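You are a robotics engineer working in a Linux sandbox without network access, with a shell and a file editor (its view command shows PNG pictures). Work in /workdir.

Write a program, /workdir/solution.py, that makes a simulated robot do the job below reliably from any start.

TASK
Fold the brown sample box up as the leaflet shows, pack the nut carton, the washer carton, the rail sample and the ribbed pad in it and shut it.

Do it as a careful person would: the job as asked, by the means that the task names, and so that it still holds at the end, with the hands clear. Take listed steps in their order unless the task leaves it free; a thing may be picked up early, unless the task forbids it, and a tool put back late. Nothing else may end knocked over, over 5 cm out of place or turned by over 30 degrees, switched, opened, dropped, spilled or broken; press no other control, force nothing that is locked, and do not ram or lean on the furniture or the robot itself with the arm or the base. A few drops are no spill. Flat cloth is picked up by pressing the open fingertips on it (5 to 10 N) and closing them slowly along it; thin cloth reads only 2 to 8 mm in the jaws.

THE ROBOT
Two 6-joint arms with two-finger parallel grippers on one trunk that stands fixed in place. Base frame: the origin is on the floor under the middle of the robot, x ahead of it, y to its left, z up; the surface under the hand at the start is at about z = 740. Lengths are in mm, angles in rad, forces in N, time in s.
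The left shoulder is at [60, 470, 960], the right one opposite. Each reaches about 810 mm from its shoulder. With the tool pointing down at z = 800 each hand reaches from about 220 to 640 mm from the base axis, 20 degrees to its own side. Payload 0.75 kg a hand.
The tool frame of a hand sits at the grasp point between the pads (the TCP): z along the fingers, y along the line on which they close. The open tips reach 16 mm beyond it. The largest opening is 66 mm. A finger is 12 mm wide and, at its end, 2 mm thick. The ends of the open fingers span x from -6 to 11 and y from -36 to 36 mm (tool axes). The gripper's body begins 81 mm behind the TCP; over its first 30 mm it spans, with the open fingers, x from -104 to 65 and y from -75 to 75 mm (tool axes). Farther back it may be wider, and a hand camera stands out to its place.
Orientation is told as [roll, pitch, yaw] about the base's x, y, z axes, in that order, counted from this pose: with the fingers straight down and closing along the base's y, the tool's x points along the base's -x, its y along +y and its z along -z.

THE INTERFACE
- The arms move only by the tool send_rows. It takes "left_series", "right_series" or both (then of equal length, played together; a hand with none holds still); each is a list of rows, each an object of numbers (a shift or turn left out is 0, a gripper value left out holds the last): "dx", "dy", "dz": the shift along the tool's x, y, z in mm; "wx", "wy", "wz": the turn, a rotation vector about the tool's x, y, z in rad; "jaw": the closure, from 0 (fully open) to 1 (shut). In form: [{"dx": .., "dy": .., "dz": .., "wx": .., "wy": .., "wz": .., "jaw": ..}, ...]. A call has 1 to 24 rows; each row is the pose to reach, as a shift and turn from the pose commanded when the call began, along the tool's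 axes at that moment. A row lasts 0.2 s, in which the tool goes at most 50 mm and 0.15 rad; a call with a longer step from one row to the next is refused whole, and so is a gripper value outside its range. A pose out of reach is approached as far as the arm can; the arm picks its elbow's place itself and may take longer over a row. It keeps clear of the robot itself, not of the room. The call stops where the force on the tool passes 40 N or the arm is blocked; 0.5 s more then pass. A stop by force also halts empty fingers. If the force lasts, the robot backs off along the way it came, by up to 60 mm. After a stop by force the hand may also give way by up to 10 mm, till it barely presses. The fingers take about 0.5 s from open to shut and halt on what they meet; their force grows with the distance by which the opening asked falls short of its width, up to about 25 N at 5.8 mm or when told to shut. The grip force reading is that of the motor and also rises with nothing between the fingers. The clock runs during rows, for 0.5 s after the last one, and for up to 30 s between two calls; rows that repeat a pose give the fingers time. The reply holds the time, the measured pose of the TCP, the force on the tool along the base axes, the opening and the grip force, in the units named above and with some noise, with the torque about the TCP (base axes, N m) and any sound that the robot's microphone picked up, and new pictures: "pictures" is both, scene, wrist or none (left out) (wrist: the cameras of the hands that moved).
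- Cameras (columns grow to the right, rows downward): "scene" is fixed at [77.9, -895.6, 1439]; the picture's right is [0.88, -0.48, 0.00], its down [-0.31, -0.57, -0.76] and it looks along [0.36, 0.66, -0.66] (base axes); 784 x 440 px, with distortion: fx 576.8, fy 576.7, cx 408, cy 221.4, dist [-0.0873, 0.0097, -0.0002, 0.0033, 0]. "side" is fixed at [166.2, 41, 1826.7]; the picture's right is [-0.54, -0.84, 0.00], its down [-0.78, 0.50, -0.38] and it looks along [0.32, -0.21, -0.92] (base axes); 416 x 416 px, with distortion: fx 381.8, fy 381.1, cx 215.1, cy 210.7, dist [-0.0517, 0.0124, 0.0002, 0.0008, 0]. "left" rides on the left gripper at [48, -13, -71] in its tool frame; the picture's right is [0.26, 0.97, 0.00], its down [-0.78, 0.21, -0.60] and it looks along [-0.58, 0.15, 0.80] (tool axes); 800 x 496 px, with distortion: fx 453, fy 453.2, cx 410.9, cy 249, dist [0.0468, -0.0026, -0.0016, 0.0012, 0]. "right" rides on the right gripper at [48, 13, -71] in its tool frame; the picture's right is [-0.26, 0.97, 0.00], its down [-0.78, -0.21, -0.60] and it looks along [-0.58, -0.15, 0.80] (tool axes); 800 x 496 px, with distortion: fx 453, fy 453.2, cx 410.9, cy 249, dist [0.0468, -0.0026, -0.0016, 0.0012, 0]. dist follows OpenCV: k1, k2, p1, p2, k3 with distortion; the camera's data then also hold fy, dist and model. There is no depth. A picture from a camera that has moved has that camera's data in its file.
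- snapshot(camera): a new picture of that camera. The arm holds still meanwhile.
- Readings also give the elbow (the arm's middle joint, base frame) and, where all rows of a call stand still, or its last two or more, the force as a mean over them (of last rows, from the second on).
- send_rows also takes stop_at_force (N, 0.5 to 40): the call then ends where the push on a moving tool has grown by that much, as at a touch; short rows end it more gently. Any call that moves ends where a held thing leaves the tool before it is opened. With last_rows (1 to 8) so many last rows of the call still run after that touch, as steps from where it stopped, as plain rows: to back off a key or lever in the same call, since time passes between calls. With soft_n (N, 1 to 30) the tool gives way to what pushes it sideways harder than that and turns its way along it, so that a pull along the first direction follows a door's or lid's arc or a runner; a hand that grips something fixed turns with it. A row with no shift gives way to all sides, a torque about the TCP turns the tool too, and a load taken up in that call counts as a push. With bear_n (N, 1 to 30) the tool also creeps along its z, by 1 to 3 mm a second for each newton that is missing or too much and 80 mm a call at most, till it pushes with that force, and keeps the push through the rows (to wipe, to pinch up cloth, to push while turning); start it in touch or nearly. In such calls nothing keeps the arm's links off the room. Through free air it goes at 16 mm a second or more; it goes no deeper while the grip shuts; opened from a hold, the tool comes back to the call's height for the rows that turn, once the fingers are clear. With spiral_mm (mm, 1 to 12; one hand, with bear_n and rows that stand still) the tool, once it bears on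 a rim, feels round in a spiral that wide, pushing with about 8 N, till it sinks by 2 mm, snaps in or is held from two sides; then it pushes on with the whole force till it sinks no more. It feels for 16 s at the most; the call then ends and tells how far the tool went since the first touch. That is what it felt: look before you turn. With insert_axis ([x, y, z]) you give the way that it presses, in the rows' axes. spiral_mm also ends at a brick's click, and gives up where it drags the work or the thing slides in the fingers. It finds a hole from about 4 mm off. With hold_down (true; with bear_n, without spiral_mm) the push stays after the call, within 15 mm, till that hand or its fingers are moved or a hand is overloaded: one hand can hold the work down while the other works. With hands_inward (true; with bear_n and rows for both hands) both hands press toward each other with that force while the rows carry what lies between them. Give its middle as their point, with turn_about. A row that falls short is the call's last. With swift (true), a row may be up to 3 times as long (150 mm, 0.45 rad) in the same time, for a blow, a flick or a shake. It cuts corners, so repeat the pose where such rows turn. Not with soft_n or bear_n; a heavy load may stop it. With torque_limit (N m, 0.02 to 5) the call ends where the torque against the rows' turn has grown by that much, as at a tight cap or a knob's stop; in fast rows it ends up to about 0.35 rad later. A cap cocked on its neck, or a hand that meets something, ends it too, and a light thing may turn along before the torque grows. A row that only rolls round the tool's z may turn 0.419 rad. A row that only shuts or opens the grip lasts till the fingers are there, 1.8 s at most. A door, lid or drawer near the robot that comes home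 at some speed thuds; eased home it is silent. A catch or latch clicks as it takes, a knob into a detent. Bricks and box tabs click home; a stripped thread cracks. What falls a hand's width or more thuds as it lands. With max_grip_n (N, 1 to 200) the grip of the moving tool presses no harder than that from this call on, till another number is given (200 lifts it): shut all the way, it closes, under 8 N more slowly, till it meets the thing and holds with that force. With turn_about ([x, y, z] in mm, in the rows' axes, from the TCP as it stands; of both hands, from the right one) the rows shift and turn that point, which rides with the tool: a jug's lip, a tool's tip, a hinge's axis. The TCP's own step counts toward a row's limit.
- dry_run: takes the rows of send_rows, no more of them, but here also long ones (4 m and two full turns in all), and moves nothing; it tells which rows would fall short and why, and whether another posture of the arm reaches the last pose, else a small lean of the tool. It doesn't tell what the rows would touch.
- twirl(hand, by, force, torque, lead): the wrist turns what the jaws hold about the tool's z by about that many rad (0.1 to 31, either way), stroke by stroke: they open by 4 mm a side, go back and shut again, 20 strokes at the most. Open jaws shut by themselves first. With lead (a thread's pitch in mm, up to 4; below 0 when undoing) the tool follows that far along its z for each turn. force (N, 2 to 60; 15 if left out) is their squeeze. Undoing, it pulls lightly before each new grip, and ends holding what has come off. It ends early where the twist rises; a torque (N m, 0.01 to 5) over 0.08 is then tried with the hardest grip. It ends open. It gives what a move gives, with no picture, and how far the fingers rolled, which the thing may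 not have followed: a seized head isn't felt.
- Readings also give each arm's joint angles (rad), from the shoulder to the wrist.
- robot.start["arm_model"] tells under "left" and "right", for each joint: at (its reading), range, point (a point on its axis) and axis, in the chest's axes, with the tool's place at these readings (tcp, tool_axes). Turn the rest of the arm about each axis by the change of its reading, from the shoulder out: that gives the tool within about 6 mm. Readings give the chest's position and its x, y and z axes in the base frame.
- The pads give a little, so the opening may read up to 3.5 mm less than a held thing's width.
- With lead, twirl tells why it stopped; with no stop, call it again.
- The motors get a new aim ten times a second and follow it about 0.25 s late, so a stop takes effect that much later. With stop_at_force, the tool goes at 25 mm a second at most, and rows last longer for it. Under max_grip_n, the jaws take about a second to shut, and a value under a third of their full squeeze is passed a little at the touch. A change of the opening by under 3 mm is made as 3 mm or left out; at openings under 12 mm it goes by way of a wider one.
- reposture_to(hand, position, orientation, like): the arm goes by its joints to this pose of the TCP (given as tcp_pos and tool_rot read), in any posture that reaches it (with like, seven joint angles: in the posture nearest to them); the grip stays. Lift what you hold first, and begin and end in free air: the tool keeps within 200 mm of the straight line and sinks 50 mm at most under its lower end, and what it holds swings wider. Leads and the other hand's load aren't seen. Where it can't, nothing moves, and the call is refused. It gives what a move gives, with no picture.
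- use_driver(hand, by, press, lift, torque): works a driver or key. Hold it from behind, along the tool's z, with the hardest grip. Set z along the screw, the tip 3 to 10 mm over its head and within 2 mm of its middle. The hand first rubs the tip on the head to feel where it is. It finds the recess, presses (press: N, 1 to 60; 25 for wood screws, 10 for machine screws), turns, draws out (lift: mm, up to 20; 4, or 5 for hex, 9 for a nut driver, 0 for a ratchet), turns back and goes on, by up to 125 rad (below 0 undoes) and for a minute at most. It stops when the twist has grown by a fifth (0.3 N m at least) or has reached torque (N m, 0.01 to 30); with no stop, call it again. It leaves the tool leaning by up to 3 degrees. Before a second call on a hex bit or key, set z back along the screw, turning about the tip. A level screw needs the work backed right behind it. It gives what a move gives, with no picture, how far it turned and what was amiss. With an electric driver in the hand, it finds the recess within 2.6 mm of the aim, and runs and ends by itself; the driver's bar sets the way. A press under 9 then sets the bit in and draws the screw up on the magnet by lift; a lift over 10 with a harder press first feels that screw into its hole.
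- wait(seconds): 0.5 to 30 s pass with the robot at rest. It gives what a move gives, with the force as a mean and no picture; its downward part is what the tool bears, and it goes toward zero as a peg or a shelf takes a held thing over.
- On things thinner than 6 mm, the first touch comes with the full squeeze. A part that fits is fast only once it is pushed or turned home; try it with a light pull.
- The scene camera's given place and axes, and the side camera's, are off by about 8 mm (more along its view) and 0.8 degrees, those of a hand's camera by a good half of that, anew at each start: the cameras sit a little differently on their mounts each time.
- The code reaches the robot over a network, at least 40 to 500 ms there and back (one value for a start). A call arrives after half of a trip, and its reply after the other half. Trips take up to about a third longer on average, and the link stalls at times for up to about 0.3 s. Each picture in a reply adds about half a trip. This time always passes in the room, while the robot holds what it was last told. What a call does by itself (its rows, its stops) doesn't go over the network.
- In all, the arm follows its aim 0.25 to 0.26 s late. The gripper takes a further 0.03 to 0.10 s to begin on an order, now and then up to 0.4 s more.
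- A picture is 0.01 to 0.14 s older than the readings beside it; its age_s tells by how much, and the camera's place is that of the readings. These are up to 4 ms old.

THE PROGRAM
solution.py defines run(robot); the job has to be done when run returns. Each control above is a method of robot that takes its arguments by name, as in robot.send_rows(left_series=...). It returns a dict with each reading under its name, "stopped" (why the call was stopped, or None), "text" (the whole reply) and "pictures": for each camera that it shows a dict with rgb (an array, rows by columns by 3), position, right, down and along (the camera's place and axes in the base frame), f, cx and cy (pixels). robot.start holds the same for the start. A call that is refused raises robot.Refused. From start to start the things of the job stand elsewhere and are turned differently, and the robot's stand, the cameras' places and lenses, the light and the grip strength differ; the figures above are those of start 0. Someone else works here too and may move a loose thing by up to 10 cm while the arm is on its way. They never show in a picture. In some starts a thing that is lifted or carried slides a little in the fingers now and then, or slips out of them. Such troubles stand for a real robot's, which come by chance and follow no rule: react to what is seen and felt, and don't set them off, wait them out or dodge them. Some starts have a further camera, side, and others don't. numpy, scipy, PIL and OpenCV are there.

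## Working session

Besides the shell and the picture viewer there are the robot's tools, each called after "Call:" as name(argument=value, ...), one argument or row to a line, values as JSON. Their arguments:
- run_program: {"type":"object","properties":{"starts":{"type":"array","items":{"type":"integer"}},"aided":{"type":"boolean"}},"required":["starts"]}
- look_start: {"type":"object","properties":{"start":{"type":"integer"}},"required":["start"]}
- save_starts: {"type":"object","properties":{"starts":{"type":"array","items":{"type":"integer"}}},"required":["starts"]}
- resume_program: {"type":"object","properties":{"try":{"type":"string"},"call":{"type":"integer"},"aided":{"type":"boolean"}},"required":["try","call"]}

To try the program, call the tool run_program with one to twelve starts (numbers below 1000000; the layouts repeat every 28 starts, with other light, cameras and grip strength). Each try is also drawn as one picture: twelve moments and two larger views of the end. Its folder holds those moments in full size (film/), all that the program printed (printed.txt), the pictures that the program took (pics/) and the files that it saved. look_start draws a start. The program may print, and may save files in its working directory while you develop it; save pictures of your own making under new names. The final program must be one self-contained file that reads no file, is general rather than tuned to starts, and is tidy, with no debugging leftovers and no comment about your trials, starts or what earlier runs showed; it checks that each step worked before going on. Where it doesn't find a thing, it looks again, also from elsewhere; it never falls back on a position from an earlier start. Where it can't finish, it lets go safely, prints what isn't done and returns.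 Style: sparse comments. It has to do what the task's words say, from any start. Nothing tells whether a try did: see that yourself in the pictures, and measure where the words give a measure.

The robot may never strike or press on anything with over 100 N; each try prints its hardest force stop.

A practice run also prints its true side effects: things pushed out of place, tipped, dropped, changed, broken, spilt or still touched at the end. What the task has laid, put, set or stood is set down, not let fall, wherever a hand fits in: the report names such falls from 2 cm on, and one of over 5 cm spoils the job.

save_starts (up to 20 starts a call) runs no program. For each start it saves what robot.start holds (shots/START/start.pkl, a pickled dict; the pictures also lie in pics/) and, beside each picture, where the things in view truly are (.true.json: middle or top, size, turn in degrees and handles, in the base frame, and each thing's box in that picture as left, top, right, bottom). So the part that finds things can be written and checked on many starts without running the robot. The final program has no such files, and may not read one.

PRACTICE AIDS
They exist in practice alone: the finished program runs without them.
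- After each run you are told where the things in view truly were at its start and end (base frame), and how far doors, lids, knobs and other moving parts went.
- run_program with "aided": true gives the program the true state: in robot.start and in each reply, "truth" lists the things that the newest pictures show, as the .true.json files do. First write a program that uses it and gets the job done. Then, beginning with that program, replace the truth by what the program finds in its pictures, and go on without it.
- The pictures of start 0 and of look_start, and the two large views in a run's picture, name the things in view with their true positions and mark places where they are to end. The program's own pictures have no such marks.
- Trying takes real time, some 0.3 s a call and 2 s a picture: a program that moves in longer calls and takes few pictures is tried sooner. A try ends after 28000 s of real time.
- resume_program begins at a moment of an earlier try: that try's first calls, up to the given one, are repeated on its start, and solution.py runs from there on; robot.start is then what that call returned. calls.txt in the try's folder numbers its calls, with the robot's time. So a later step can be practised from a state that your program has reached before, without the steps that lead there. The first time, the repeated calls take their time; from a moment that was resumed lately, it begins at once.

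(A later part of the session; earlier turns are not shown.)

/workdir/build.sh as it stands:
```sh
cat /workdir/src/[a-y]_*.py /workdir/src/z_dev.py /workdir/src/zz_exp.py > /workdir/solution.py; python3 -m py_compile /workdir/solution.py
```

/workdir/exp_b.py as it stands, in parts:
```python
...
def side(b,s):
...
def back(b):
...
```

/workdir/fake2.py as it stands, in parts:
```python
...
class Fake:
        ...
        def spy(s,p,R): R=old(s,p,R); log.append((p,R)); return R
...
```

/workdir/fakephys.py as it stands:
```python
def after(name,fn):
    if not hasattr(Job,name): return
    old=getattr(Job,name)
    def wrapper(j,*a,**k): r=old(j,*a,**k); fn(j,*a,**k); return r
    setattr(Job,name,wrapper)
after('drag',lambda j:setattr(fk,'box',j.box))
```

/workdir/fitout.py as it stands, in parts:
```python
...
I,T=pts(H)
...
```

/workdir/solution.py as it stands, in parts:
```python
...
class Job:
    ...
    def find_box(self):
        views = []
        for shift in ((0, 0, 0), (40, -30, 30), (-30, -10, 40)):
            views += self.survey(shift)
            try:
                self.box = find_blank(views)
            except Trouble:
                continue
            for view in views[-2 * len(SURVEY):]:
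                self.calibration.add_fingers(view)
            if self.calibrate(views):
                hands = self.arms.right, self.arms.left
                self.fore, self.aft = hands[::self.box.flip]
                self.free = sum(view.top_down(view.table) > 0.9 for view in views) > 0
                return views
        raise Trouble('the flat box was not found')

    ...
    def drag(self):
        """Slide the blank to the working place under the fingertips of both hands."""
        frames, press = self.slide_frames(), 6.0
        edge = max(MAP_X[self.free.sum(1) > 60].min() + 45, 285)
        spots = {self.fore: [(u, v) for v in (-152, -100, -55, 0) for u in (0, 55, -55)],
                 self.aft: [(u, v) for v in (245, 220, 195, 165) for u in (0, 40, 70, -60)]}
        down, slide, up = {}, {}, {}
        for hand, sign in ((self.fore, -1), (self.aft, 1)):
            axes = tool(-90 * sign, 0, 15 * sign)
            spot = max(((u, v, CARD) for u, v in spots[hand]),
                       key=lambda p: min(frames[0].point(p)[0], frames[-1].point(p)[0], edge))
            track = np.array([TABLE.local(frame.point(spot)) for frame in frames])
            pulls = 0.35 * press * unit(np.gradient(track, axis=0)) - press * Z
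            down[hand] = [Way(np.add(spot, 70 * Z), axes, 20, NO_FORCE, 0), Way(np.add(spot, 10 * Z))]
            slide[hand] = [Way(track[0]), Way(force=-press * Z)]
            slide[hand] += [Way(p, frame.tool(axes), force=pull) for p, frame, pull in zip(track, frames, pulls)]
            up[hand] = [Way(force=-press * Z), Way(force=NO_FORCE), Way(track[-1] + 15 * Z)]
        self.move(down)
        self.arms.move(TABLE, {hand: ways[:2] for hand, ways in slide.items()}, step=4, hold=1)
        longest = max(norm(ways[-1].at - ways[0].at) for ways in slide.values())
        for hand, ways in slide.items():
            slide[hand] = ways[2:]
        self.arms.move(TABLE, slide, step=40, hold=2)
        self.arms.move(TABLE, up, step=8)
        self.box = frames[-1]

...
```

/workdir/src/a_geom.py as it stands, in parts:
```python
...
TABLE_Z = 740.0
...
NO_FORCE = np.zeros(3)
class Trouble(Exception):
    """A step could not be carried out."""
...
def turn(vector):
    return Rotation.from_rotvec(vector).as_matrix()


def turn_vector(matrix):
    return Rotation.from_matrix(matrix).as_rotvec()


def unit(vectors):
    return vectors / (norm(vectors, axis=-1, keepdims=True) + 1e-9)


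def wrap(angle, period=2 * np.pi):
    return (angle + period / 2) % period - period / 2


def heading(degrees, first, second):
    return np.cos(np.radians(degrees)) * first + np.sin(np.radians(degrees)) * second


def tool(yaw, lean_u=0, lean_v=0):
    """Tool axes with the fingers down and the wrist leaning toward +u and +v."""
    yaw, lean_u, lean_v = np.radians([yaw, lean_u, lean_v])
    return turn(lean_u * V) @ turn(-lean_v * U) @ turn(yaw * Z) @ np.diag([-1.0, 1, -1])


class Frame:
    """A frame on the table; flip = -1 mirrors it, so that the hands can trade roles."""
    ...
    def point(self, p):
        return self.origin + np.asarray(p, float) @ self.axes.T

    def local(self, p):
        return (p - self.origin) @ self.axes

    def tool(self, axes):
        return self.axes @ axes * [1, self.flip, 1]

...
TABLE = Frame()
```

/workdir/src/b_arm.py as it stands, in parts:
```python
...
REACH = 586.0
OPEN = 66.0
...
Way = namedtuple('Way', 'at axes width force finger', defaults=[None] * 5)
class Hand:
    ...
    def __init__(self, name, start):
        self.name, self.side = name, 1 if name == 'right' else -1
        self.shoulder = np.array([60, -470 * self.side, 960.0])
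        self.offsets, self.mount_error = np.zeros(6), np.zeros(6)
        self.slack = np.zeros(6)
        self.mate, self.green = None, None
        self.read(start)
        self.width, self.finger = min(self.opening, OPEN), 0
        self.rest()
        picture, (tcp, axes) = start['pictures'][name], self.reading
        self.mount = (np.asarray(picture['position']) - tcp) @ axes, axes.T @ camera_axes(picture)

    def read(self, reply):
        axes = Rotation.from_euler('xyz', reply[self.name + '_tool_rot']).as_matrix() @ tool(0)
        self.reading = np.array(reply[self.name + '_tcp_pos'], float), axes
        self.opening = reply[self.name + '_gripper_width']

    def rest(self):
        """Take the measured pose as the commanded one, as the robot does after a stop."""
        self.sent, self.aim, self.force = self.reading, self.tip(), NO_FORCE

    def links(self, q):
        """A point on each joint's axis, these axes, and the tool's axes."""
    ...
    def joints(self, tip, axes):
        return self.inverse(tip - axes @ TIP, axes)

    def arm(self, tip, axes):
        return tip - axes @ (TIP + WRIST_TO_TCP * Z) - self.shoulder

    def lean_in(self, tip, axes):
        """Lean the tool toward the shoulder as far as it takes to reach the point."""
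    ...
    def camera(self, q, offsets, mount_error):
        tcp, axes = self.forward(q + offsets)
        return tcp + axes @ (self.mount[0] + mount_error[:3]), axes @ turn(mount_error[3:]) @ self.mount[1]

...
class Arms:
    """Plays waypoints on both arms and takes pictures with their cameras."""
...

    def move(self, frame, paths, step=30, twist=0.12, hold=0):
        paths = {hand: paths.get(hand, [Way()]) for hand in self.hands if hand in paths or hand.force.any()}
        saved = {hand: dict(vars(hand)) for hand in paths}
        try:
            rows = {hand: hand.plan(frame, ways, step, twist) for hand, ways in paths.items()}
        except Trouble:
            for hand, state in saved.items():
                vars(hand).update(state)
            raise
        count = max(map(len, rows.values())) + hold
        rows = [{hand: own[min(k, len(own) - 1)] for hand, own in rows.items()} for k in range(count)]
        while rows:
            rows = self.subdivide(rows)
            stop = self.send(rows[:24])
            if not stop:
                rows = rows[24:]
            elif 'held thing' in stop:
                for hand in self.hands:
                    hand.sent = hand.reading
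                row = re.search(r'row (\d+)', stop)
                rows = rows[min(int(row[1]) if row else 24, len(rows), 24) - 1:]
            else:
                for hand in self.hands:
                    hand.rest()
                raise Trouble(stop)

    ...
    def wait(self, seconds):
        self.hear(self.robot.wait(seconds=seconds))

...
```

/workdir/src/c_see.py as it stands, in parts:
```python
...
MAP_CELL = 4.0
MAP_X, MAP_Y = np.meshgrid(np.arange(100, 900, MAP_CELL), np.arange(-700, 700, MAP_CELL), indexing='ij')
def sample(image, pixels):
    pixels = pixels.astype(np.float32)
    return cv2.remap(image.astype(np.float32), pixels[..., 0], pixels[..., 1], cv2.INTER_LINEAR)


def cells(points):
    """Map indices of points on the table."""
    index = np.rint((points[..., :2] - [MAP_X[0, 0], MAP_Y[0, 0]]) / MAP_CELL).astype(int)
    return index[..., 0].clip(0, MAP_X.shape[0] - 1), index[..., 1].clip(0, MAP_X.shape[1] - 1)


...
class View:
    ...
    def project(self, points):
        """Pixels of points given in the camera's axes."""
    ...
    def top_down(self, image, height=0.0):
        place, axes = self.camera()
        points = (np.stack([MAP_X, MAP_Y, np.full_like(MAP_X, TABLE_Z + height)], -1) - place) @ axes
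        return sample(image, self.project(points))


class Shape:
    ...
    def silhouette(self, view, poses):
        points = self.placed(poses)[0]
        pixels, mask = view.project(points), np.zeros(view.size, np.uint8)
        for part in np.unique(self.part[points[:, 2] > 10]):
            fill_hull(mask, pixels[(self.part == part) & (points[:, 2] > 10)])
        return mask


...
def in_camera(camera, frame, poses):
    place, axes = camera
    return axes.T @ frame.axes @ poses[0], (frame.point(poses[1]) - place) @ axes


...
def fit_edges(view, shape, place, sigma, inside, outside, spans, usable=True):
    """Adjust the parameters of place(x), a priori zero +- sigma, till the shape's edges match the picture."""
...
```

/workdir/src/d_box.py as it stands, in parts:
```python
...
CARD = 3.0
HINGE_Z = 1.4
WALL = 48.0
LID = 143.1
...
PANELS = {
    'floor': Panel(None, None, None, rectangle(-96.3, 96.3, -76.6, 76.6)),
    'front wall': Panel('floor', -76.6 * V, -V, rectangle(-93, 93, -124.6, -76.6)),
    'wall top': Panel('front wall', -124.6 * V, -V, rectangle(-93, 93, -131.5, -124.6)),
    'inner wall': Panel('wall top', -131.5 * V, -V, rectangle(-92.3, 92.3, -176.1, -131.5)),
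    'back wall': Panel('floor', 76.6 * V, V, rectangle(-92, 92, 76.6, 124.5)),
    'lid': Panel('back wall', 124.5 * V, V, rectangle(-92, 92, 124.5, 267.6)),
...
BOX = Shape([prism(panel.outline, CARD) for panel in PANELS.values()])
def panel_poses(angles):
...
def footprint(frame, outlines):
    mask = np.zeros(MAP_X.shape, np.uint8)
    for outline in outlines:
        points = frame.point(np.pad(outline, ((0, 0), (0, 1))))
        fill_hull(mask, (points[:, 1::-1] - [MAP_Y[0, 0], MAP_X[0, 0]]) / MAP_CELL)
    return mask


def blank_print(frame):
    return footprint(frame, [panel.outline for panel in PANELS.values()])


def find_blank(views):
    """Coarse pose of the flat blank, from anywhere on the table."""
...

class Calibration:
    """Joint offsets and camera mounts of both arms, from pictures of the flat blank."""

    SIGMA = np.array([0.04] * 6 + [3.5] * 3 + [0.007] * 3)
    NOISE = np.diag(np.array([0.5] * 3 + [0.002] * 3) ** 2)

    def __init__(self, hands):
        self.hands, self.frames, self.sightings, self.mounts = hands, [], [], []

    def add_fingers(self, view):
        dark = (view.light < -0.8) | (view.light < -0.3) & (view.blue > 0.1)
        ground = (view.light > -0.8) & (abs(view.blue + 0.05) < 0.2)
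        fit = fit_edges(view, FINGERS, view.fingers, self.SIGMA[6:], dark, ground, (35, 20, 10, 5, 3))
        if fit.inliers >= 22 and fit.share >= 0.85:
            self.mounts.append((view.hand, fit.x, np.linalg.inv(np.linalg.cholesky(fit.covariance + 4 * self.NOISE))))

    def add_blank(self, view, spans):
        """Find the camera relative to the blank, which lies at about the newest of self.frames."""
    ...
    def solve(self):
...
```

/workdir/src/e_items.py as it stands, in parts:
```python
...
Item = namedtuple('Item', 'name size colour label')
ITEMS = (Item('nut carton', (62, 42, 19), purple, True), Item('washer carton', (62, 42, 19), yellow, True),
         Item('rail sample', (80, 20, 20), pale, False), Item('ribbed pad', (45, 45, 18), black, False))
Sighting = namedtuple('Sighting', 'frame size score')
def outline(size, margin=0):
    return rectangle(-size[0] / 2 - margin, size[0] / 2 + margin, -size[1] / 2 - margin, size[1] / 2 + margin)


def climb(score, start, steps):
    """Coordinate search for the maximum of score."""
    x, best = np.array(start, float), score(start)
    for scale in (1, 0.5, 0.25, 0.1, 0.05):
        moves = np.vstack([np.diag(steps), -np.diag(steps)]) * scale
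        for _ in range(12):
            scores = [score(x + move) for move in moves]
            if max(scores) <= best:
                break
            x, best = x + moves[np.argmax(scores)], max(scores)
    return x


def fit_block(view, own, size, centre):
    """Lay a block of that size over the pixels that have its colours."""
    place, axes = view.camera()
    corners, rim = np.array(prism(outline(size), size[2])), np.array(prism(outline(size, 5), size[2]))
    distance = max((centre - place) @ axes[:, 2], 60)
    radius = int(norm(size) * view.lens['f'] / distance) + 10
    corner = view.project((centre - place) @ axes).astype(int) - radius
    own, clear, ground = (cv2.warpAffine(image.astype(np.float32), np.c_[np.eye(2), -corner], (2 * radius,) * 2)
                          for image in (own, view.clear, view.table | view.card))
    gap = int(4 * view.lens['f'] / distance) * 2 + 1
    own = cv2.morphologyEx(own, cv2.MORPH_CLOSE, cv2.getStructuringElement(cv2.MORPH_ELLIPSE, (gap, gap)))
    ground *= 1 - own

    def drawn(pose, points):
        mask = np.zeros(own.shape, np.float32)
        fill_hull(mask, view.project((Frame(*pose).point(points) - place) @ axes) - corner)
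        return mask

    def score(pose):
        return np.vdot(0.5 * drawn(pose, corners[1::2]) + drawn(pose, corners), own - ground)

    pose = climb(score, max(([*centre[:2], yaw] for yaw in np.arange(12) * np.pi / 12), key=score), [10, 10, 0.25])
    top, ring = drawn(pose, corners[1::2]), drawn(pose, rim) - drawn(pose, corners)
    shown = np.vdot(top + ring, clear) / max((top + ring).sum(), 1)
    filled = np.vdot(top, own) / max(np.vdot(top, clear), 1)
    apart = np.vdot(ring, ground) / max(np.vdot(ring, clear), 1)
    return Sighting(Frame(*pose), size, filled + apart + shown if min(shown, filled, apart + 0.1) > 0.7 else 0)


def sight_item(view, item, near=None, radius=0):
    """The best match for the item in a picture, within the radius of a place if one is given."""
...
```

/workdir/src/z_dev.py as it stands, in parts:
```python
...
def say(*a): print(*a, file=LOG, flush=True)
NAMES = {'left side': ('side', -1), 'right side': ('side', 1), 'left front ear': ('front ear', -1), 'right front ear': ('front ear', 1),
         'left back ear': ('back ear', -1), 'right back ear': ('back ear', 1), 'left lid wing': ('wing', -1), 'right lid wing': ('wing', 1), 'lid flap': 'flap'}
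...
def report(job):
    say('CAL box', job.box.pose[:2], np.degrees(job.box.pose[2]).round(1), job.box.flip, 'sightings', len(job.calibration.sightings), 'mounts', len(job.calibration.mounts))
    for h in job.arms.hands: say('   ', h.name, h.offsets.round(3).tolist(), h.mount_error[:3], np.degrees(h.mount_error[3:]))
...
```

```bash
cd /workdir && python3 - <<'E'
p='src/d_box.py'; s=open(p).read()
s=s.replace('''class Calibration:''','''def carried_by(names):
    """Which samples of the box's edges lie on these panels or on those that hang on them."""
    carried = set(names)
    for name, panel in PANELS.items():
        if panel.parent in carried:
            carried.add(name)
    return np.array([name in carried for name in PANELS])[BOX.part]


def refit_box(view, frame, angles, spans, ignored=()):
    """The pose of the box and the angles of its bent hinges, from values close by; None if it isn't there."""
    (place, axes), bent = view.camera(), [name for name in angles if angles[name]]

    def state(x):
        return frame.moved(x[:3]), {**angles, **{name: angles[name] + d for name, d in zip(bent, x[9:])}}

    def placed(x):
        moved, changed = state(x)
        return in_camera((place + x[3:6], turn(x[6:9]) @ axes), moved, panel_poses(changed))

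    sigma = [10, 10, 0.04] + [0.6] * 3 + [0.002] * 3 + [3] * len(bent)
    fit = fit_edges(view, BOX, placed, sigma, view.card, view.table, spans, ~carried_by(ignored))
    return state(fit.x) if fit.inliers >= 25 and fit.share >= 0.6 else None


def agreement(view, frame, angles):
    """How well the box's silhouette covers the card and spares the table."""
    inside = BOX.silhouette(view, in_camera(view.camera(), frame, panel_poses(angles))) > 0
    return np.count_nonzero(inside & view.card) - np.count_nonzero(inside & view.table)


def read_hinge(view, frame, angles, name):
    """A hinge's angle by the silhouette and, where that leaves it open, by the contrast along the panel's edges."""
    candidates = np.arange(0, 112, 3.0)
    scores = np.array([agreement(view, frame, {**angles, name: angle}) for angle in candidates])
    contrast = np.hypot(*np.gradient(view.light)) * cv2.erode(view.clear.astype(np.uint8), np.ones((9, 9)))
    own = BOX.part == list(PANELS).index(name)

    def edginess(angle):
        points = BOX.placed(in_camera(view.camera(), frame, panel_poses({**angles, name: angle})), own)[0]
        return np.minimum(sample(contrast, view.project(points)[None]), 0.06).mean()

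    return max(candidates[scores > scores.max() - 120], key=edginess)


def locate_box(view, frame, angles, unknown=()):
    """The pose of the box and its hinge angles; those named unknown may be anything."""
    state = refit_box(view, frame, angles, (24, 12, 6, 4), unknown)
    if state is None:
        pose = climb(lambda p: agreement(view, Frame(*p, frame.flip), angles), frame.pose, [30, 30, 0.15])
        state = refit_box(view, Frame(*pose, frame.flip), angles, (24, 12, 6, 4), unknown)
    if state is None or not unknown:
        return state
    frame, angles = state
    for name in unknown:
        angles[name] = read_hinge(view, frame, angles, name)
    return refit_box(view, frame, angles, (8, 4, 3))


class Calibration:''')
open(p,'w').write(s)
p='src/e_items.py'; s=open(p).read()
a=s.index('def climb'); b=s.index('def fit_block'); climb=s[a:b]; s=s[:a]+s[b:]
s+='''Grasp = namedtuple('Grasp', 'tip axes strain')
GRIP_Z = 7.0


def choose_grasp(hand, sighting, lean, room):
    """Across the thing's width with the given lean if possible, else the least strained way to reach it."""
    length, width, height = sighting.size
    tip, grasps = sighting.frame.point((height - 19 + GRIP_Z) * Z), []
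    skews = (0, 12, -12, 24, -24) + (36, -36) * (width < 30)
    for quarter in range(0, 4, 1 if length == width else 2):
        for skew in skews:
            for leaning in (lean, 0, 20, 30, 38):
                wanted = sighting.frame.axes @ turn(np.radians(90 * quarter + skew) * Z) @ tool(0, -leaning)
                if norm(hand.arm(tip, wanted)) > REACH + 40:
                    continue
                axes = hand.lean_in(tip, wanted)
                q, extra = hand.joints(tip, axes), np.degrees(norm(turn_vector(axes.T @ wanted)))
                if q[4] < 0.3 or abs(q[5]) > 2.75 or abs(q[3]) > 2.0 or abs(axes[2, 0]) > 0.66:
                    continue
                space = room[cells(tip + np.outer([-40, -32, 32, 40], axes[:, 1]))].min()
                strain = abs(skew) + 2 * extra + 0.5 * abs(leaning - lean)
                grasps.append((strain + 2 * max(8 - space, 0) + abs(q[5]) + abs(q[3]), Grasp(tip, axes, strain)))
    if not grasps:
        raise Trouble(f'the {hand.name} hand cannot reach it')
    return min(grasps, key=lambda pair: pair[0])[1]


def distance_to(mask):
    """For each cell of the map, how far it is from the mask."""
    return cv2.distanceTransform((mask == 0).astype(np.uint8), cv2.DIST_L2, 5) * MAP_CELL


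def edge_points(size):
    return np.array([(a * size[0] / 2, b * size[1] / 2, 0) for a in (-1, -0.5, 0, 0.5, 1) for b in (-1, 0, 1)])


'''
open(p,'w').write(s)
p='src/a_geom.py'; s=open(p).read(); s=s.replace("def tool(",climb+"def tool("); open(p,'w').write(s)
p='src/b_arm.py'; s=open(p).read()
s=s.replace("def move(self, frame, paths, step=30, twist=0.12, hold=0):","def move(self, frame, paths, step=30, twist=0.12, hold=0, carrying=False):")
s=s.replace("elif 'held thing' in stop:","elif 'held thing' in stop and not carrying:")
s=s.replace("""        self.width, self.finger = min(self.opening, OPEN), 0
        self.rest()""","""        self.finger = 0
        self.rest()""")
s=s.replace("""        self.sent, self.aim, self.force = self.reading, self.tip(), NO_FORCE
""","""        self.sent, self.aim, self.force = self.reading, self.tip(), NO_FORCE
        self.width = np.clip(self.opening, 0, OPEN)
""")
open(p,'w').write(s)
E
cat > src/f_job.py <<'E'
# ---------------------------------------------------------------- the job

# Where both arms reach every crease, for a lid that points to the left.
WORK_POSE = (402.0, -45.0, np.radians(-8))
# Tip and leans for the right hand; the left one mirrors them.
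SURVEY = (((400, -140, 280), (-80, 0, -20)), ((440, -350, 300), (0, 0, 0)), ((300, -330, 300), (0, 10, 0)),
          ((330, -130, 290), (0, 5, -10)), ((400, -260, 280), (90, 0, -10)), ((470, -300, 250), (150, -20, -5)))
# Views of the blank in the box frame, for the hand at its front wall and the hand at its lid.
FORE_VIEWS = (((30, -150, 150), (90, 0, 10)), ((40, -20, 110), (90, 8, -25)), ((-60, -130, 130), (0, 0, -15)),
              ((0, -40, 140), (-90, 0, -25)))
AFT_VIEWS = (((0, 250, 150), (90, 0, 25)), ((40, 170, 130), (80, 0, 35)), ((-60, 220, 130), (0, 0, 25)),
             ((0, 260, 160), (-90, 0, 10)))
FRONT_VIEW = Way((30, -150, 150), tool(90, 0, 10), OPEN, NO_FORCE, 0)
EAR_VIEW = Way((0, 150, 150), tool(90, 0, 25), OPEN, NO_FORCE, 0)
LID_VIEW = Way((0, 250, 150), tool(90, 0, 25), OPEN, NO_FORCE, 0)
TRIES = 4


def arc(hinge, out, angle, radius, push=0.0, squeeze=0.0):
    """The waypoint on a panel's outer face, pushing it round its hinge and squeezing it toward the hinge."""
    along, round_ = heading(angle, out, Z), heading(angle + 90, out, Z)
    return Way(hinge + HINGE_Z * (Z - round_) + radius * along, force=push * round_ - squeeze * along)


def lid_way(wall, lid, radius, push=1.0):
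    """The waypoint on the lid's outside; under a low lid the finger meets it at its far edge."""
    hinge, slope = PANELS['back wall'].hinge + WALL * heading(wall, V, Z), wall + lid
    if slope >= 45:
        return arc(hinge, V, slope, radius, push)
    way = arc(hinge, V, slope, LID, push)
    return way._replace(at=way.at - (LID - radius) * heading(45, V, Z))


def corner_way(lid, flap, push):
    """One finger on the lid and the other on its flap."""
    upper = lid_way(90, lid, 123).at
    hinge = PANELS['back wall'].hinge + WALL * Z + LID * heading(90 + lid, V, Z)
    span = upper - arc(hinge, V, 90 + lid + flap, 24).at
    return Way(upper, tool(0, 0, -np.degrees(np.arctan2(span[2], span[1]))), norm(span), (0, push, -0.5), 1)


class Job:
    """The fore hand works on the front wall's side of the box, the aft hand on the lid's side."""

    def __init__(self, robot):
        self.arms = Arms(robot)
        self.calibration = Calibration(self.arms.hands)
        self.box = self.fore = self.aft = None
        self.angles = dict.fromkeys(PANELS, 0.0)
        self.free = np.zeros(MAP_X.shape, bool)
        self.places, self.packed = {}, []

    def move(self, paths, **options):
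        self.arms.move(self.box, paths, **options)

    def rise(self, hand, height):
        """Let off the force and go straight up, if the hand is lower."""
        at = TABLE.local(hand.aim[0])
        self.arms.move(TABLE, {hand: [Way(force=NO_FORCE, finger=0), Way((*at[:2], max(at[2], height)))]}, step=20)

    # ------------------------------------------------------------ finding the things

    def survey(self, shift=(0, 0, 0)):
        views = []
        for hand in self.arms.hands:
            self.rise(hand, 240)
        for at, leans in SURVEY:
            paths = {hand: [Way(np.add(at, shift) * [1, hand.side, 1], Frame(flip=hand.side).tool(tool(*leans)), OPEN)]
                     for hand in self.arms.hands}
            self.arms.move(TABLE, paths, step=40, hold=1)
            views += [self.arms.view(hand) for hand in self.arms.hands]
        return views

    def calibrate(self, views):
        """Refine the calibration and the pose of the blank; tells whether both hands saw it."""
        calibration, known = self.calibration, len(self.calibration.sightings)
        self.box = find_blank(views)
        calibration.frames.append(self.box)
        for spans in ((60, 40, 25, 12, 6, 4), (24, 12, 6, 3), (8, 4, 3)):
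            del calibration.sightings[known:]
            good = {view.hand for view in views if calibration.add_blank(view, spans)}
            self.box = calibration.solve()
        return len(good) == 2

    def find_things(self):
        for shift in ((0, 0, 0), (40, -30, 30), (-30, -10, 40)):
            views = self.survey(shift)
            for view in views:
                self.calibration.add_fingers(view)
            if not self.calibrate(views):
                continue
            self.fore, self.aft = (self.arms.right, self.arms.left)[::self.box.flip]
            self.free |= sum(view.top_down(view.table) > 0.9 for view in views) > 0
            for item in ITEMS:
                self.note_item(item, views)
            if len(self.places) == len(ITEMS):
                break
        if self.fore is None:
            raise Trouble('the flat box was not found')

    def note_item(self, item, views, near=None, radius=0):
        sightings = [s for s in (sight_item(view, item, near, radius) for view in views) if s]
        if sightings:
            self.set_place(item, max(sightings, key=lambda s: s.score))
        return bool(sightings)

    def set_place(self, item, sighting):
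        if item in self.places:
            old = self.places[item]
            self.free |= footprint(old.frame, [outline(old.size, 12)]) > 0
        self.places[item] = sighting

    def room(self, item):
        """How far each cell of the table is from everything but this item and the flat box."""
        own = self.places[item]
        taken = ~(self.free | (blank_print(self.box) | footprint(own.frame, [outline(own.size, 14)]) > 0))
        taken = cv2.morphologyEx(taken.astype(np.uint8), cv2.MORPH_OPEN, np.ones((3, 3)))
        for other, place in self.places.items():
            if other != item:
                taken |= footprint(place.frame, [outline(place.size)])
        return distance_to(taken)

    def look(self, hand, way, unknown=()):
        """Measure the box's pose and hinge angles from about this waypoint."""
        for shift in ((0, 0, 0), (-40, 0, 50), (30, 0, 100)):
            self.move({hand: [way._replace(at=np.add(way.at, shift))]}, hold=1)
            state = locate_box(self.arms.view(hand), self.box, self.angles, unknown)
            if state:
                self.box, self.angles = state
                return
        raise Trouble('the box is not where it was')

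    # ------------------------------------------------------------ handling the samples

    def hand_for(self, item):
        return self.arms.left if self.places[item].frame.pose[1] > 0 else self.arms.right

    def packing_lean(self, hand):
        return 20 if hand is self.aft else 5

    def grasp_for(self, item):
        hand = self.hand_for(item)
        return choose_grasp(hand, self.places[item], self.packing_lean(hand), self.room(item))

    def travel(self, hand, at, axes, height, **options):
        """Go to a point given in the base frame, at no less than that height."""
        here, there = TABLE.local(hand.aim[0]), TABLE.local(at)
        ways = [Way((*here[:2], max(here[2], height)), finger=0), Way((*there[:2], max(there[2], height)), axes), Way(there)]
        self.arms.move(TABLE, {hand: ways}, **options)

    def search(self, item):
        """Look for an item that is not where it was: from above that place first, then all over the table."""
        hand, near = self.hand_for(item), self.places[item].frame.origin if item in self.places else None
        outward = unit((near - hand.shoulder) * [1, 1, 0])
        for swing in (0, 0.9):
            facing = turn((np.arctan2(outward[1], outward[0]) + swing * hand.side) * Z)
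            self.travel(hand, near - 110 * facing[:, 0] + 250 * Z, facing @ tool(0), 250, hold=1)
            if self.note_item(item, [self.arms.view(hand)], near, 220):
                return
        if not any(self.note_item(item, self.survey(shift)) for shift in ((0, 0, 0), (40, -30, 30))):
            raise Trouble(f'the {item.name} was not found')

    def approach(self, item):
        """Hover over the item till two looks agree on where it lies; gives the hand and the grasp."""
        for _ in range(2 * TRIES):
            hand, grasp, before = self.hand_for(item), self.grasp_for(item), self.places[item].frame
            height = 230 if self.angles['back wall'] > 10 and norm(hand.aim[0] - grasp.tip) > 160 else 90
            self.arms.move(TABLE, {hand: [Way(width=OPEN)]})
            self.travel(hand, grasp.tip + grasp.axes @ [30, 0, -110], grasp.axes, height, hold=1)
            if not self.note_item(item, [self.arms.view(hand)], before.origin, 130):
                self.search(item)
                continue
            change = before.gap(self.places[item].frame)
            if norm(change[:2]) > 20 or abs(wrap(change[2], np.pi / 2)) > 0.3:
                continue
            grasp, before = self.grasp_for(item), self.places[item].frame
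            if norm(turn_vector(grasp.axes.T @ hand.aim[1])) > 0.4:
                continue
            self.arms.move(TABLE, {hand: [Way(TABLE.local(grasp.tip + grasp.axes @ [18, 0, -45]), grasp.axes)]}, step=15, hold=1)
            if self.note_item(item, [self.arms.view(hand)], before.origin, 40):
                change = before.gap(self.places[item].frame)
                if norm(change[:2]) < 6 and abs(wrap(change[2], np.pi / 2)) < 0.15:
                    return hand, grasp._replace(tip=grasp.tip + [*change[:2], 0])
        raise Trouble(f'the {item.name} could not be approached')

    def grip(self, hand, item, grasp):
        at, width = TABLE.local(grasp.tip), self.places[item].size[1]
        self.arms.move(TABLE, {hand: [Way(at + 22 * Z), Way(at)]}, step=6, hold=1)
        self.arms.move(TABLE, {hand: [Way(width=width - 9)]}, hold=4)
        self.check_held(hand, item)
        self.arms.move(TABLE, {hand: [Way(at + 38 * Z)]}, step=10, carrying=True)
        self.check_held(hand, item)

    def check_held(self, hand, item):
        if not -5 < hand.opening - self.places[item].size[1] < 16:
            raise Trouble(f'the {item.name} is not in the fingers')

    def set_down(self, hand, item, frame, at):
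        """Lower the held item till it rests on the point, let go and draw back."""
        at = np.add(at, (self.places[item].size[2] - 19 + GRIP_Z) * Z)
        self.arms.move(frame, {hand: [Way(at + 12 * Z)]}, step=12, carrying=True)
        self.arms.move(frame, {hand: [Way(at), Way(force=-2 * Z)]}, step=4, hold=1)
        self.arms.move(frame, {hand: [Way(width=min(hand.opening + 10, OPEN))]}, hold=3)
        self.arms.move(frame, {hand: [Way(at + 25 * Z, force=NO_FORCE), Way(at + 70 * Z)]}, step=10)

    def work_frame(self):
        x, y, yaw = WORK_POSE
        return Frame(x, y * self.box.flip, yaw * self.box.flip, self.box.flip)

    def slide_frames(self):
        gap = self.box.gap(self.work_frame())
        return [self.box.moved(t * gap) for t in np.linspace(0, 1, 9)]

    def box_distance(self):
        """How far each cell of the table is from the box and from its way to the working place."""
        return distance_to(sum(map(blank_print, self.slide_frames())))

    def needs_parking(self, item):
        place = self.places[item]
        in_the_way = self.box_distance()[cells(place.frame.point(edge_points(place.size)))].min() < 26
        return in_the_way or self.grasp_for(item).strain > 5

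    def parking(self, hand, item, grasp):
        """A free spot near by, clear of the box and easy to reach, and the turn that goes with it."""
        place, room, box = self.places[item], self.room(item), self.box_distance()
        spots = np.stack([MAP_X, MAP_Y, np.full_like(MAP_X, TABLE_Z)], -1)[::2, ::2].reshape(-1, 3)
        reach = norm((spots - hand.shoulder)[:, :2], axis=1)
        spots = spots[(reach > 300) & (reach < 560) & (spots[:, 1] * hand.side < -60)]
        options = []
        for swing in np.radians([0, 30, -30, 60, -60, 90, -90]):
            body = cells(spots[:, None] + edge_points(place.size) @ (turn(swing * Z) @ place.frame.axes).T)
            fingers = cells(spots[:, None] + np.outer([-42, 42], turn(swing * Z) @ grasp.axes[:, 1]))
            slack = np.min([room[body].min(1) - 16, box[body].min(1) - 34, room[fingers].min(1) - 8], 0)
            merit = np.minimum(slack, 12) - 0.04 * norm(spots - place.frame.origin, axis=1) - 2 * abs(swing)
            options += [(merit[k], slack[k], spots[k], swing) for k in np.argsort(-merit)[:12]]
        for _, slack, spot, swing in sorted(options, key=lambda option: -option[0]):
            q = hand.joints(spot, turn(swing * Z) @ grasp.axes)
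            if slack > -10 and q[4] > 0.2 and abs(q[5]) < 2.8 and abs(q[5] - hand.joints(*grasp[:2])[5]) < 2.5:
                return spot, swing
        raise Trouble(f'there is no free spot for the {item.name}')

    def park(self, hand, item, grasp):
        spot, swing = self.parking(hand, item, grasp)
        place = self.places[item]
        self.grip(hand, item, grasp)
        self.set_place(item, place._replace(frame=Frame(*spot[:2], place.frame.pose[2] + swing)))
        self.travel(hand, spot + hand.aim[0][2] * Z - TABLE_Z * Z, turn(swing * Z) @ grasp.axes, 0, step=20, carrying=True)
        self.set_down(hand, item, TABLE, TABLE.local(spot))

    def clear_way(self):
        """Set the samples that lie in the box's way, or are hard to reach, on a better spot."""
        for item in ITEMS:
            if item in self.places and self.needs_parking(item):
                for _ in range(TRIES):
                    hand, grasp = self.approach(item)
                    if not self.needs_parking(item):
                        break
                    self.park(hand, item, grasp)
                self.rise(hand, 150)

    def slot(self, hand, item):
        """Where the item goes in the box: the cartons in the row on their own side, the rail between them."""
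        row = 1 if self.box.flip > 0 else -1
        u, v = {'nut carton': (45, 27 * row), 'washer carton': (-45, 27 * row),
                'rail sample': (0, 12 * row), 'ribbed pad': (-42, -33 * row)}[item.name]
        return np.array([u, v + 2, CARD])

    def pack(self, item):
        for _ in range(TRIES):
            hand, grasp = self.approach(item)
            if grasp.strain <= 5:
                break
            self.park(hand, item, grasp)
        else:
            raise Trouble(f'the {item.name} cannot be gripped squarely')
        sign, slot = 1 if hand is self.aft else -1, self.slot(hand, item)
        axes = tool(-90 * sign, 0, sign * self.packing_lean(hand))
        self.grip(hand, item, grasp)
        self.travel(hand, self.box.point(slot + 85 * Z), self.box.tool(axes), 225 if hand is self.aft else 88, step=25, carrying=True)
        self.check_held(hand, item)
        self.set_down(hand, item, self.box, slot)
        self.set_place(item, self.places[item]._replace(frame=Frame(*self.box.point(slot)[:2], self.box.pose[2] + np.pi / 2)))
        self.move({hand: [Way(slot + 30 * axes[:, 0] + 110 * Z, width=OPEN)]}, hold=1)
        if not self.note_item(item, [self.arms.view(hand)], self.box.origin, 110):
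            raise Trouble(f'the {item.name} is not in the box')
        self.packed.append(item)
        if hand is self.aft:
            self.move({hand: [Way((0, 20, 225)), Way((-30, 330, 225))]})
        self.look(self.fore, FRONT_VIEW)

    # ------------------------------------------------------------ bringing the blank within reach

    def drag(self):
        """Slide the blank to the working place under the fingertips of both hands."""
        frames, press = self.slide_frames(), 14.0
        edge = max(MAP_X[self.free.sum(1) > 60].min() + 45, 285)
        spots = {self.fore: [(u, v) for v in (-152, -100, -55, 0) for u in (0, 55, -55)],
                 self.aft: [(u, v) for v in (245, 220, 195, 165) for u in (0, 40, 70, -60)]}
        down, touch, slide, up = {}, {}, {}, {}
        for hand, sign in ((self.fore, -1), (self.aft, 1)):
            axes = tool(90, 0, 15 * sign)
            spot = max(((u, v, CARD) for u, v in spots[hand]),
                       key=lambda p: min(frames[0].point(p)[0], frames[-1].point(p)[0], edge))
            track = np.array([TABLE.local(frame.point(spot)) for frame in frames])
            pulls = 0.35 * press * unit(np.gradient(track, axis=0)) - press * Z
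            self.rise(hand, 90)
            down[hand] = [Way(np.add(spot, 90 * Z), axes, 20, NO_FORCE, 0), Way(np.add(spot, 10 * Z))]
            touch[hand] = [Way(spot), Way(force=-press * Z)]
            slide[hand] = [Way(p, frame.tool(axes), force=pull) for p, frame, pull in zip(track, frames, pulls)]
            up[hand] = [Way(force=-press * Z), Way(force=NO_FORCE), Way(track[-1] + 15 * Z)]
        self.move(down)
        self.move(touch, step=4, hold=1)
        self.arms.move(TABLE, slide, step=40, hold=2)
        self.arms.move(TABLE, up, step=8)
        self.free |= blank_print(self.box) * (MAP_X > edge - 45) > 0
        self.box = frames[-1]

    def view_blank(self, count):
        views = []
        for hand in self.arms.hands:
            self.rise(hand, 90)
        for (fore_at, fore_leans), (aft_at, aft_leans) in zip(FORE_VIEWS[:count], AFT_VIEWS):
            self.move({self.fore: [Way(fore_at, tool(*fore_leans), OPEN)],
                       self.aft: [Way(aft_at, tool(*aft_leans), OPEN)]}, hold=1)
            views += [self.arms.view(hand) for hand in self.arms.hands]
        if not self.calibrate(views):
            self.calibrate(self.survey())

    def place_blank(self):
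        for _ in range(6):
            gap = self.box.gap(self.work_frame())
            if norm(gap[:2]) < 9 and abs(gap[2]) < 0.045:
                break
            self.clear_way()
            self.drag()
            self.view_blank(1)
        gap = self.box.gap(self.work_frame())
        if norm(gap[:2]) > 25 or abs(gap[2]) > 0.12:
            raise Trouble('the flat box could not be brought within reach')
        self.clear_way()
        self.view_blank(4)

E
cat > src/g_fold.py <<'E'
    # ------------------------------------------------------------ folding

    def hold(self, hand, u, v, axes, width, force=24.0):
        """Press the box down on the table."""
        self.move({hand: [Way((u, v, 90), axes, width, NO_FORCE, 0), Way((u, v, 10))]})
        self.move({hand: [Way((u, v, CARD)), Way(force=-force * Z)]}, step=3)

    def bracing(self, hand, push):
        """The waypoint at which a holding hand adds that push to its pressing."""
        return Way(force=hand.force[2] * Z + push)

    def lift(self, hand, hinge, out, length, axes, finger, top=60):
        """Raise a flat panel by pressing a finger's pad against its cut edge."""
        holder, edge = hand.mate, hinge + length * out
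        self.move({hand: [Way(edge + 6 * out + 75 * Z, axes, OPEN, NO_FORCE, finger), Way(edge + 6 * out + 10 * Z)]})
        self.move({hand: [Way(edge + 4 * out), Way(force=-3 * Z)]}, step=3)
        self.move({hand: [Way(edge, force=-10 * out - 2 * Z)], holder: [self.bracing(holder, 5 * out)]}, step=2)
        self.move({hand: [arc(hinge, out, a, length, min(a / 10, 2), 10) for a in np.linspace(5, top, 8)]}, step=length / 12)
        self.move({hand: [Way(edge + 7 * out + 0.85 * length * np.sin(np.radians(top)) * Z, force=NO_FORCE)],
                   holder: [self.bracing(holder, 0)]}, step=8)
        self.rise(hand, 70)

    def bend(self, hand, hinge, out, length, axes, width, finger, angle, seconds):
        """Reach under a raised panel and push it past its place, since the card springs back."""
        under = [hinge + a * out + z * Z for a, z in ((length + 7, 0.62 * length), (length + 7, 7.5), (length - 2, 7.5),
                                                      (0.78 * length, 0.33 * length), (0.49 * length, 0.58 * length))]
        radius = 0.74 * length
        self.move({hand: [Way(under[0] + 50 * Z, axes, width, NO_FORCE, finger), Way(under[0])]})
        self.move({hand: [Way(at) for at in under[1:]]}, step=6)
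        self.move({hand: [arc(hinge, out, a, radius, 3) for a in np.linspace(65, angle, 7)]}, step=6)
        if seconds:
            self.arms.wait(seconds)
        ways = [arc(hinge, out, a, radius) for a in np.linspace(angle - 10, 0.5 * angle - 8, 4)]
        self.move({hand: ways + [Way(hinge + 0.75 * length * out + 78 * Z)]}, step=10)

    def fold(self, hand, name, view, raise_it, bend_it, angle, least):
        """Lift and bend a panel till it stays at the least angle asked for."""
        bent = False
        for _ in range(2 * TRIES):
            now = self.angles[name]
            if now >= least:
                return
            if now < 17:
                raise_it()
            else:
                angle = min(angle + (least + 3 - now) / 0.6, angle + 14, 170) if bent else angle
                bend_it(angle)
                bent = True
            self.look(hand, view, [name])
        raise Trouble(f'the {name if isinstance(name, str) else name[0]} does not stay up')

    def hold_floor(self, hand):
        """Hold the floor with one hand, after the other has made way."""
        sign = 1 if hand is self.aft else -1
        for each in self.arms.hands:
            self.rise(each, 90)
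        self.move({self.fore: [FRONT_VIEW], self.aft: [LID_VIEW]})
        self.hold(hand, 0, 22 * sign, tool(90, 0, 32 * sign), 20)

    def fold_sides(self):
        self.hold_floor(self.aft)
        self.look(self.fore, FRONT_VIEW, [('side', 1), ('side', -1)])
        for s in (1, -1):
            hinge, axes = PANELS['side', s].hinge, tool(90, 6 * s, -22)
            self.fold(self.fore, ('side', s), FRONT_VIEW,
                      lambda: self.lift(self.fore, hinge - 5 * V, s * U, 48.6, axes, -s),
                      lambda angle: self.bend(self.fore, hinge - 40 * V, s * U, 48.6, axes, OPEN, -s, angle, 15), 153, 83)

    def push_ear(self, hand, s, end):
        corner, axes = np.array([100 * s, 73.3 * end, 0]), tool(90, 3 * s, 30 * end)

        def way(angle, push=0.0, radius=42, height=13):
            along, round_ = heading(angle, end * V, -s * U), heading(angle + 90, end * V, -s * U)
            at = corner + radius * along + height * Z - 4 * abs(np.sin(np.radians(angle))) * round_
            return Way(at, axes, OPEN, push * round_, -s)

        self.move({hand: [way(-40, 0, 47, 80), way(-40, 0, 47)]})
        self.move({hand: [way(a, min(a / 40, 3)) for a in np.linspace(0, 135 if end < 0 else 128, 10)]}, step=7)
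        self.arms.wait(8)
        self.move({hand: [way(90), way(50), way(50, 0, 50, 75)]}, step=12)
        # Turning the ear in bends its side outward a little.
        self.move({hand: [Way((125 * s, 40 * end, 75)), Way((125 * s, 40 * end, 30))]})
        self.move({hand: [Way((96 * s, 40 * end, 30), force=-2 * s * U)]}, step=5)
        self.move({hand: [Way((115 * s, 40 * end, 30), force=NO_FORCE), Way((115 * s, 40 * end, 80))]}, step=8)

    def fold_ears(self):
        for hand, end, kind, view in ((self.fore, -1, 'front ear', FRONT_VIEW), (self.aft, 1, 'back ear', EAR_VIEW)):
            if not hand.mate.force.any():
                self.hold_floor(hand.mate)
                self.look(hand, view)
            for s in (-1, 1):
                for _ in range(TRIES):
                    if self.angles[kind, s] > 45:
                        break
                    self.push_ear(hand, s, end)
                    self.look(hand, view, [(kind, s)])
                if self.angles[kind, s] <= 45:
                    raise Trouble(f'a {kind} does not stay in')

    def raise_front(self):
        """Stand the front panel up, crease its top and let it spring back."""
        hand, holder, hinge = self.fore, self.aft, PANELS['front wall'].hinge
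        top = hinge + WALL * Z
        self.move({hand: [Way((0, -186, 80), tool(0, 0, -12), OPEN, NO_FORCE, -1), Way((0, -183, 30))]})
        self.move({hand: [Way((0, -186, 6), tool(0, 0, -45)), Way((0, -180, 2)), Way((0, -163, 3))]}, step=8)
        steps = ((10, 86), (25, 85), (40, 84), (55, 76), (70, 72), (80, 72), (90, 72))
        self.move({hand: [arc(hinge, -V, a, r, 2) for a, r in steps], holder: [self.bracing(holder, -2 * V)]}, step=7)
        steps = ((92, 6, 3), (110, 8, 3), (135, 8, 2))
        self.move({hand: [arc(top, -V, a, 23, *f) for a, *f in steps], holder: [self.bracing(holder, -5 * V)]}, step=3)
        self.move({hand: [arc(top, -V, a, 24, 7) for a in (160, 185)], holder: [self.bracing(holder, 0)]}, step=3)
        self.move({hand: [arc(top, -V, 205, 26, 10)._replace(axes=tool(0, 0, -25))]}, step=3)
        self.arms.wait(5)
        ways = [arc(top, -V, a, 25) for a in (180, 150, 120)]
        ways += [arc(hinge, -V, a, r)._replace(axes=tool(0, 0, -45)) for a, r in ((80, 68), (60, 62), (35, 55))]
        self.move({hand: ways}, step=8)

    def roll_front(self):
        """Roll the inner wall over the ears between the two fingers, and pinch till its tabs click."""
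        hand, holder, hinge = self.fore, self.aft, PANELS['front wall'].hinge
        steps = ((35, 42, 45, 0), (55, 42, 46, 3), (65, 42, 48, 3), (76, 41, 50, 3), (87, 40, 50, 3))
        self.move({hand: [arc(hinge, -V, a, r, push)._replace(axes=tool(0, 0, -lean)) for a, r, lean, push in steps],
                   holder: [self.bracing(holder, -2 * V)]}, step=5)
        steps = ((38, 46, 46, 2, 0), (30, 28, 44, 1, 2), (21, 14, 38, 1, 3), (14, 4, 30, 1, 2))
        for z, lean, width, push, press in steps:
            self.move({hand: [Way((0, -79, z), tool(0, 0, -lean), width, (0, push, -press))]}, step=4, twist=0.07)
        self.move({hand: [Way((0, -78, 11), tool(0), 24, NO_FORCE)]}, step=4, twist=0.07)
        clicks = self.arms.clicks
        self.move({hand: [Way((0, -72, 12), width=10, finger=0), Way(width=0)], holder: [self.bracing(holder, 0)]},
                  step=5, hold=3)
        self.arms.wait(5)
        for lean in (-8, 6, -12):
            if self.arms.clicks >= clicks + 2:
                break
            self.move({hand: [Way((0, -73, 15), tool(0, 0, lean), force=3 * Z)]}, step=5, twist=0.05, hold=3)
            self.move({hand: [Way((0, -73, 12), tool(0), force=NO_FORCE)]}, step=5, twist=0.05, hold=3)
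        self.move({hand: [Way(width=30)]}, hold=2)
        self.rise(hand, 95)

    def fold_front(self):
        hand, view = self.fore, FRONT_VIEW._replace(at=(30, -190, 150))
        self.hold_floor(self.aft)
        self.look(hand, view)
        for _ in range(2 * TRIES):
            if self.angles['front wall'] > 82:
                return
            if self.angles['front wall'] < 20 and self.angles['inner wall'] < 8:
                self.lift(hand, -126.1 * V, -V, 50, tool(0, 0, -12), -1, 46)
                self.look(hand, view, ['inner wall'])
                continue
            if self.angles['front wall'] < 20:
                self.move({self.aft: [Way(force=NO_FORCE), Way((0, 22, 12)), Way((0, 35, 12), tool(90, 0, 35)),
                                      Way((0, 35, CARD)), Way(force=-26 * Z)]}, step=4)
                self.raise_front()
            else:
                self.move({hand: [Way((0, -150, 90), tool(0, 0, -45), OPEN, NO_FORCE, -1), Way((0, -130, 25))]})
            self.roll_front()
            self.angles.update({'front wall': 90, 'wall top': 80, 'inner wall': 99})
            self.look(hand, FRONT_VIEW, ['front wall'])
        raise Trouble('the front wall does not latch')

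    def crease_lid(self):
        """Turn the wings and the flap in while the table still backs the lid."""
        hand = self.aft
        for each in self.arms.hands:
            self.rise(each, 90)
        self.move({hand: [LID_VIEW._replace(at=(0, 290, 150))], self.fore: [Way((0, 0, 130), tool(90, 0, -20), 40)]})
        self.hold(self.fore, 0, 154, tool(90, 0, -36), 40)
        self.look(hand, LID_VIEW, [('wing', 1), ('wing', -1), 'flap'])
        for s in (1, -1):
            hinge, axes = PANELS['wing', s].hinge, tool(90, 3 * s, 24)
            self.fold(hand, ('wing', s), LID_VIEW,
                      lambda: self.lift(hand, hinge + 195 * V, s * U, 39.6, axes, -s),
                      lambda angle: self.bend(hand, hinge + 218 * V, s * U, 39.6, axes, OPEN, -s, angle, 8), 155, 88)
        # A flap that is bent only part way presses on the front wall, and that keeps the lid shut.
        hinge = PANELS['flap'].hinge
        self.fold(hand, 'flap', LID_VIEW, lambda: self.lift(hand, hinge, V, 39.3, tool(0, 0, 8), 1),
                  lambda angle: self.bend(hand, hinge, V, 39.3, tool(0, 0, 22), 30, 1, angle, 0), 115, 52)

    def raise_lid(self):
        """Lift the flat lid by the flap's fold, far enough to get a finger under it."""
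        hand, holder, hinge = self.aft, self.fore, PANELS['lid'].hinge
        self.move({hand: [Way((0, 320, 90), tool(0, 0, 38), OPEN, NO_FORCE, 1), Way((0, 300, 50))]})
        self.move({hand: [Way((0, 280, 10)), Way((0, 276, 0)), Way(force=-2 * Z)]}, step=8)
        self.move({hand: [Way((0, 269, 0), force=(0, -8, -1))], holder: [self.bracing(holder, 4 * V)]}, step=3)
        steps = ((2, 8), (8, 8), (16, 7), (24, 6), (32, 5))
        self.move({hand: [arc(hinge, V, a, 144, 1, squeeze)._replace(axes=tool(0, 0, 38 + 0.3 * a))
                          for a, squeeze in steps]}, step=7)
        self.move({hand: [Way((0, 275, 70), force=NO_FORCE), Way((0, 300, 110))], holder: [self.bracing(holder, 0)]}, step=8)

    def fold_back(self):
        hand, view = self.aft, LID_VIEW._replace(at=(0, 270, 170))
        for _ in range(TRIES):
            for each in self.arms.hands:
                self.rise(each, 100)
            self.move({self.fore: [Way((0, 0, 130), tool(90, 0, -15)), Way((0, -10, 130), tool(-90, 0, -15))]})
            self.hold(self.fore, 0, -15, tool(-90, 0, -15), 50)
            self.look(hand, view, ['lid'])
            for _ in range(TRIES):
                if self.angles['lid'] + self.angles['back wall'] > 6:
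                    break
                self.raise_lid()
                self.look(hand, view, ['lid'])
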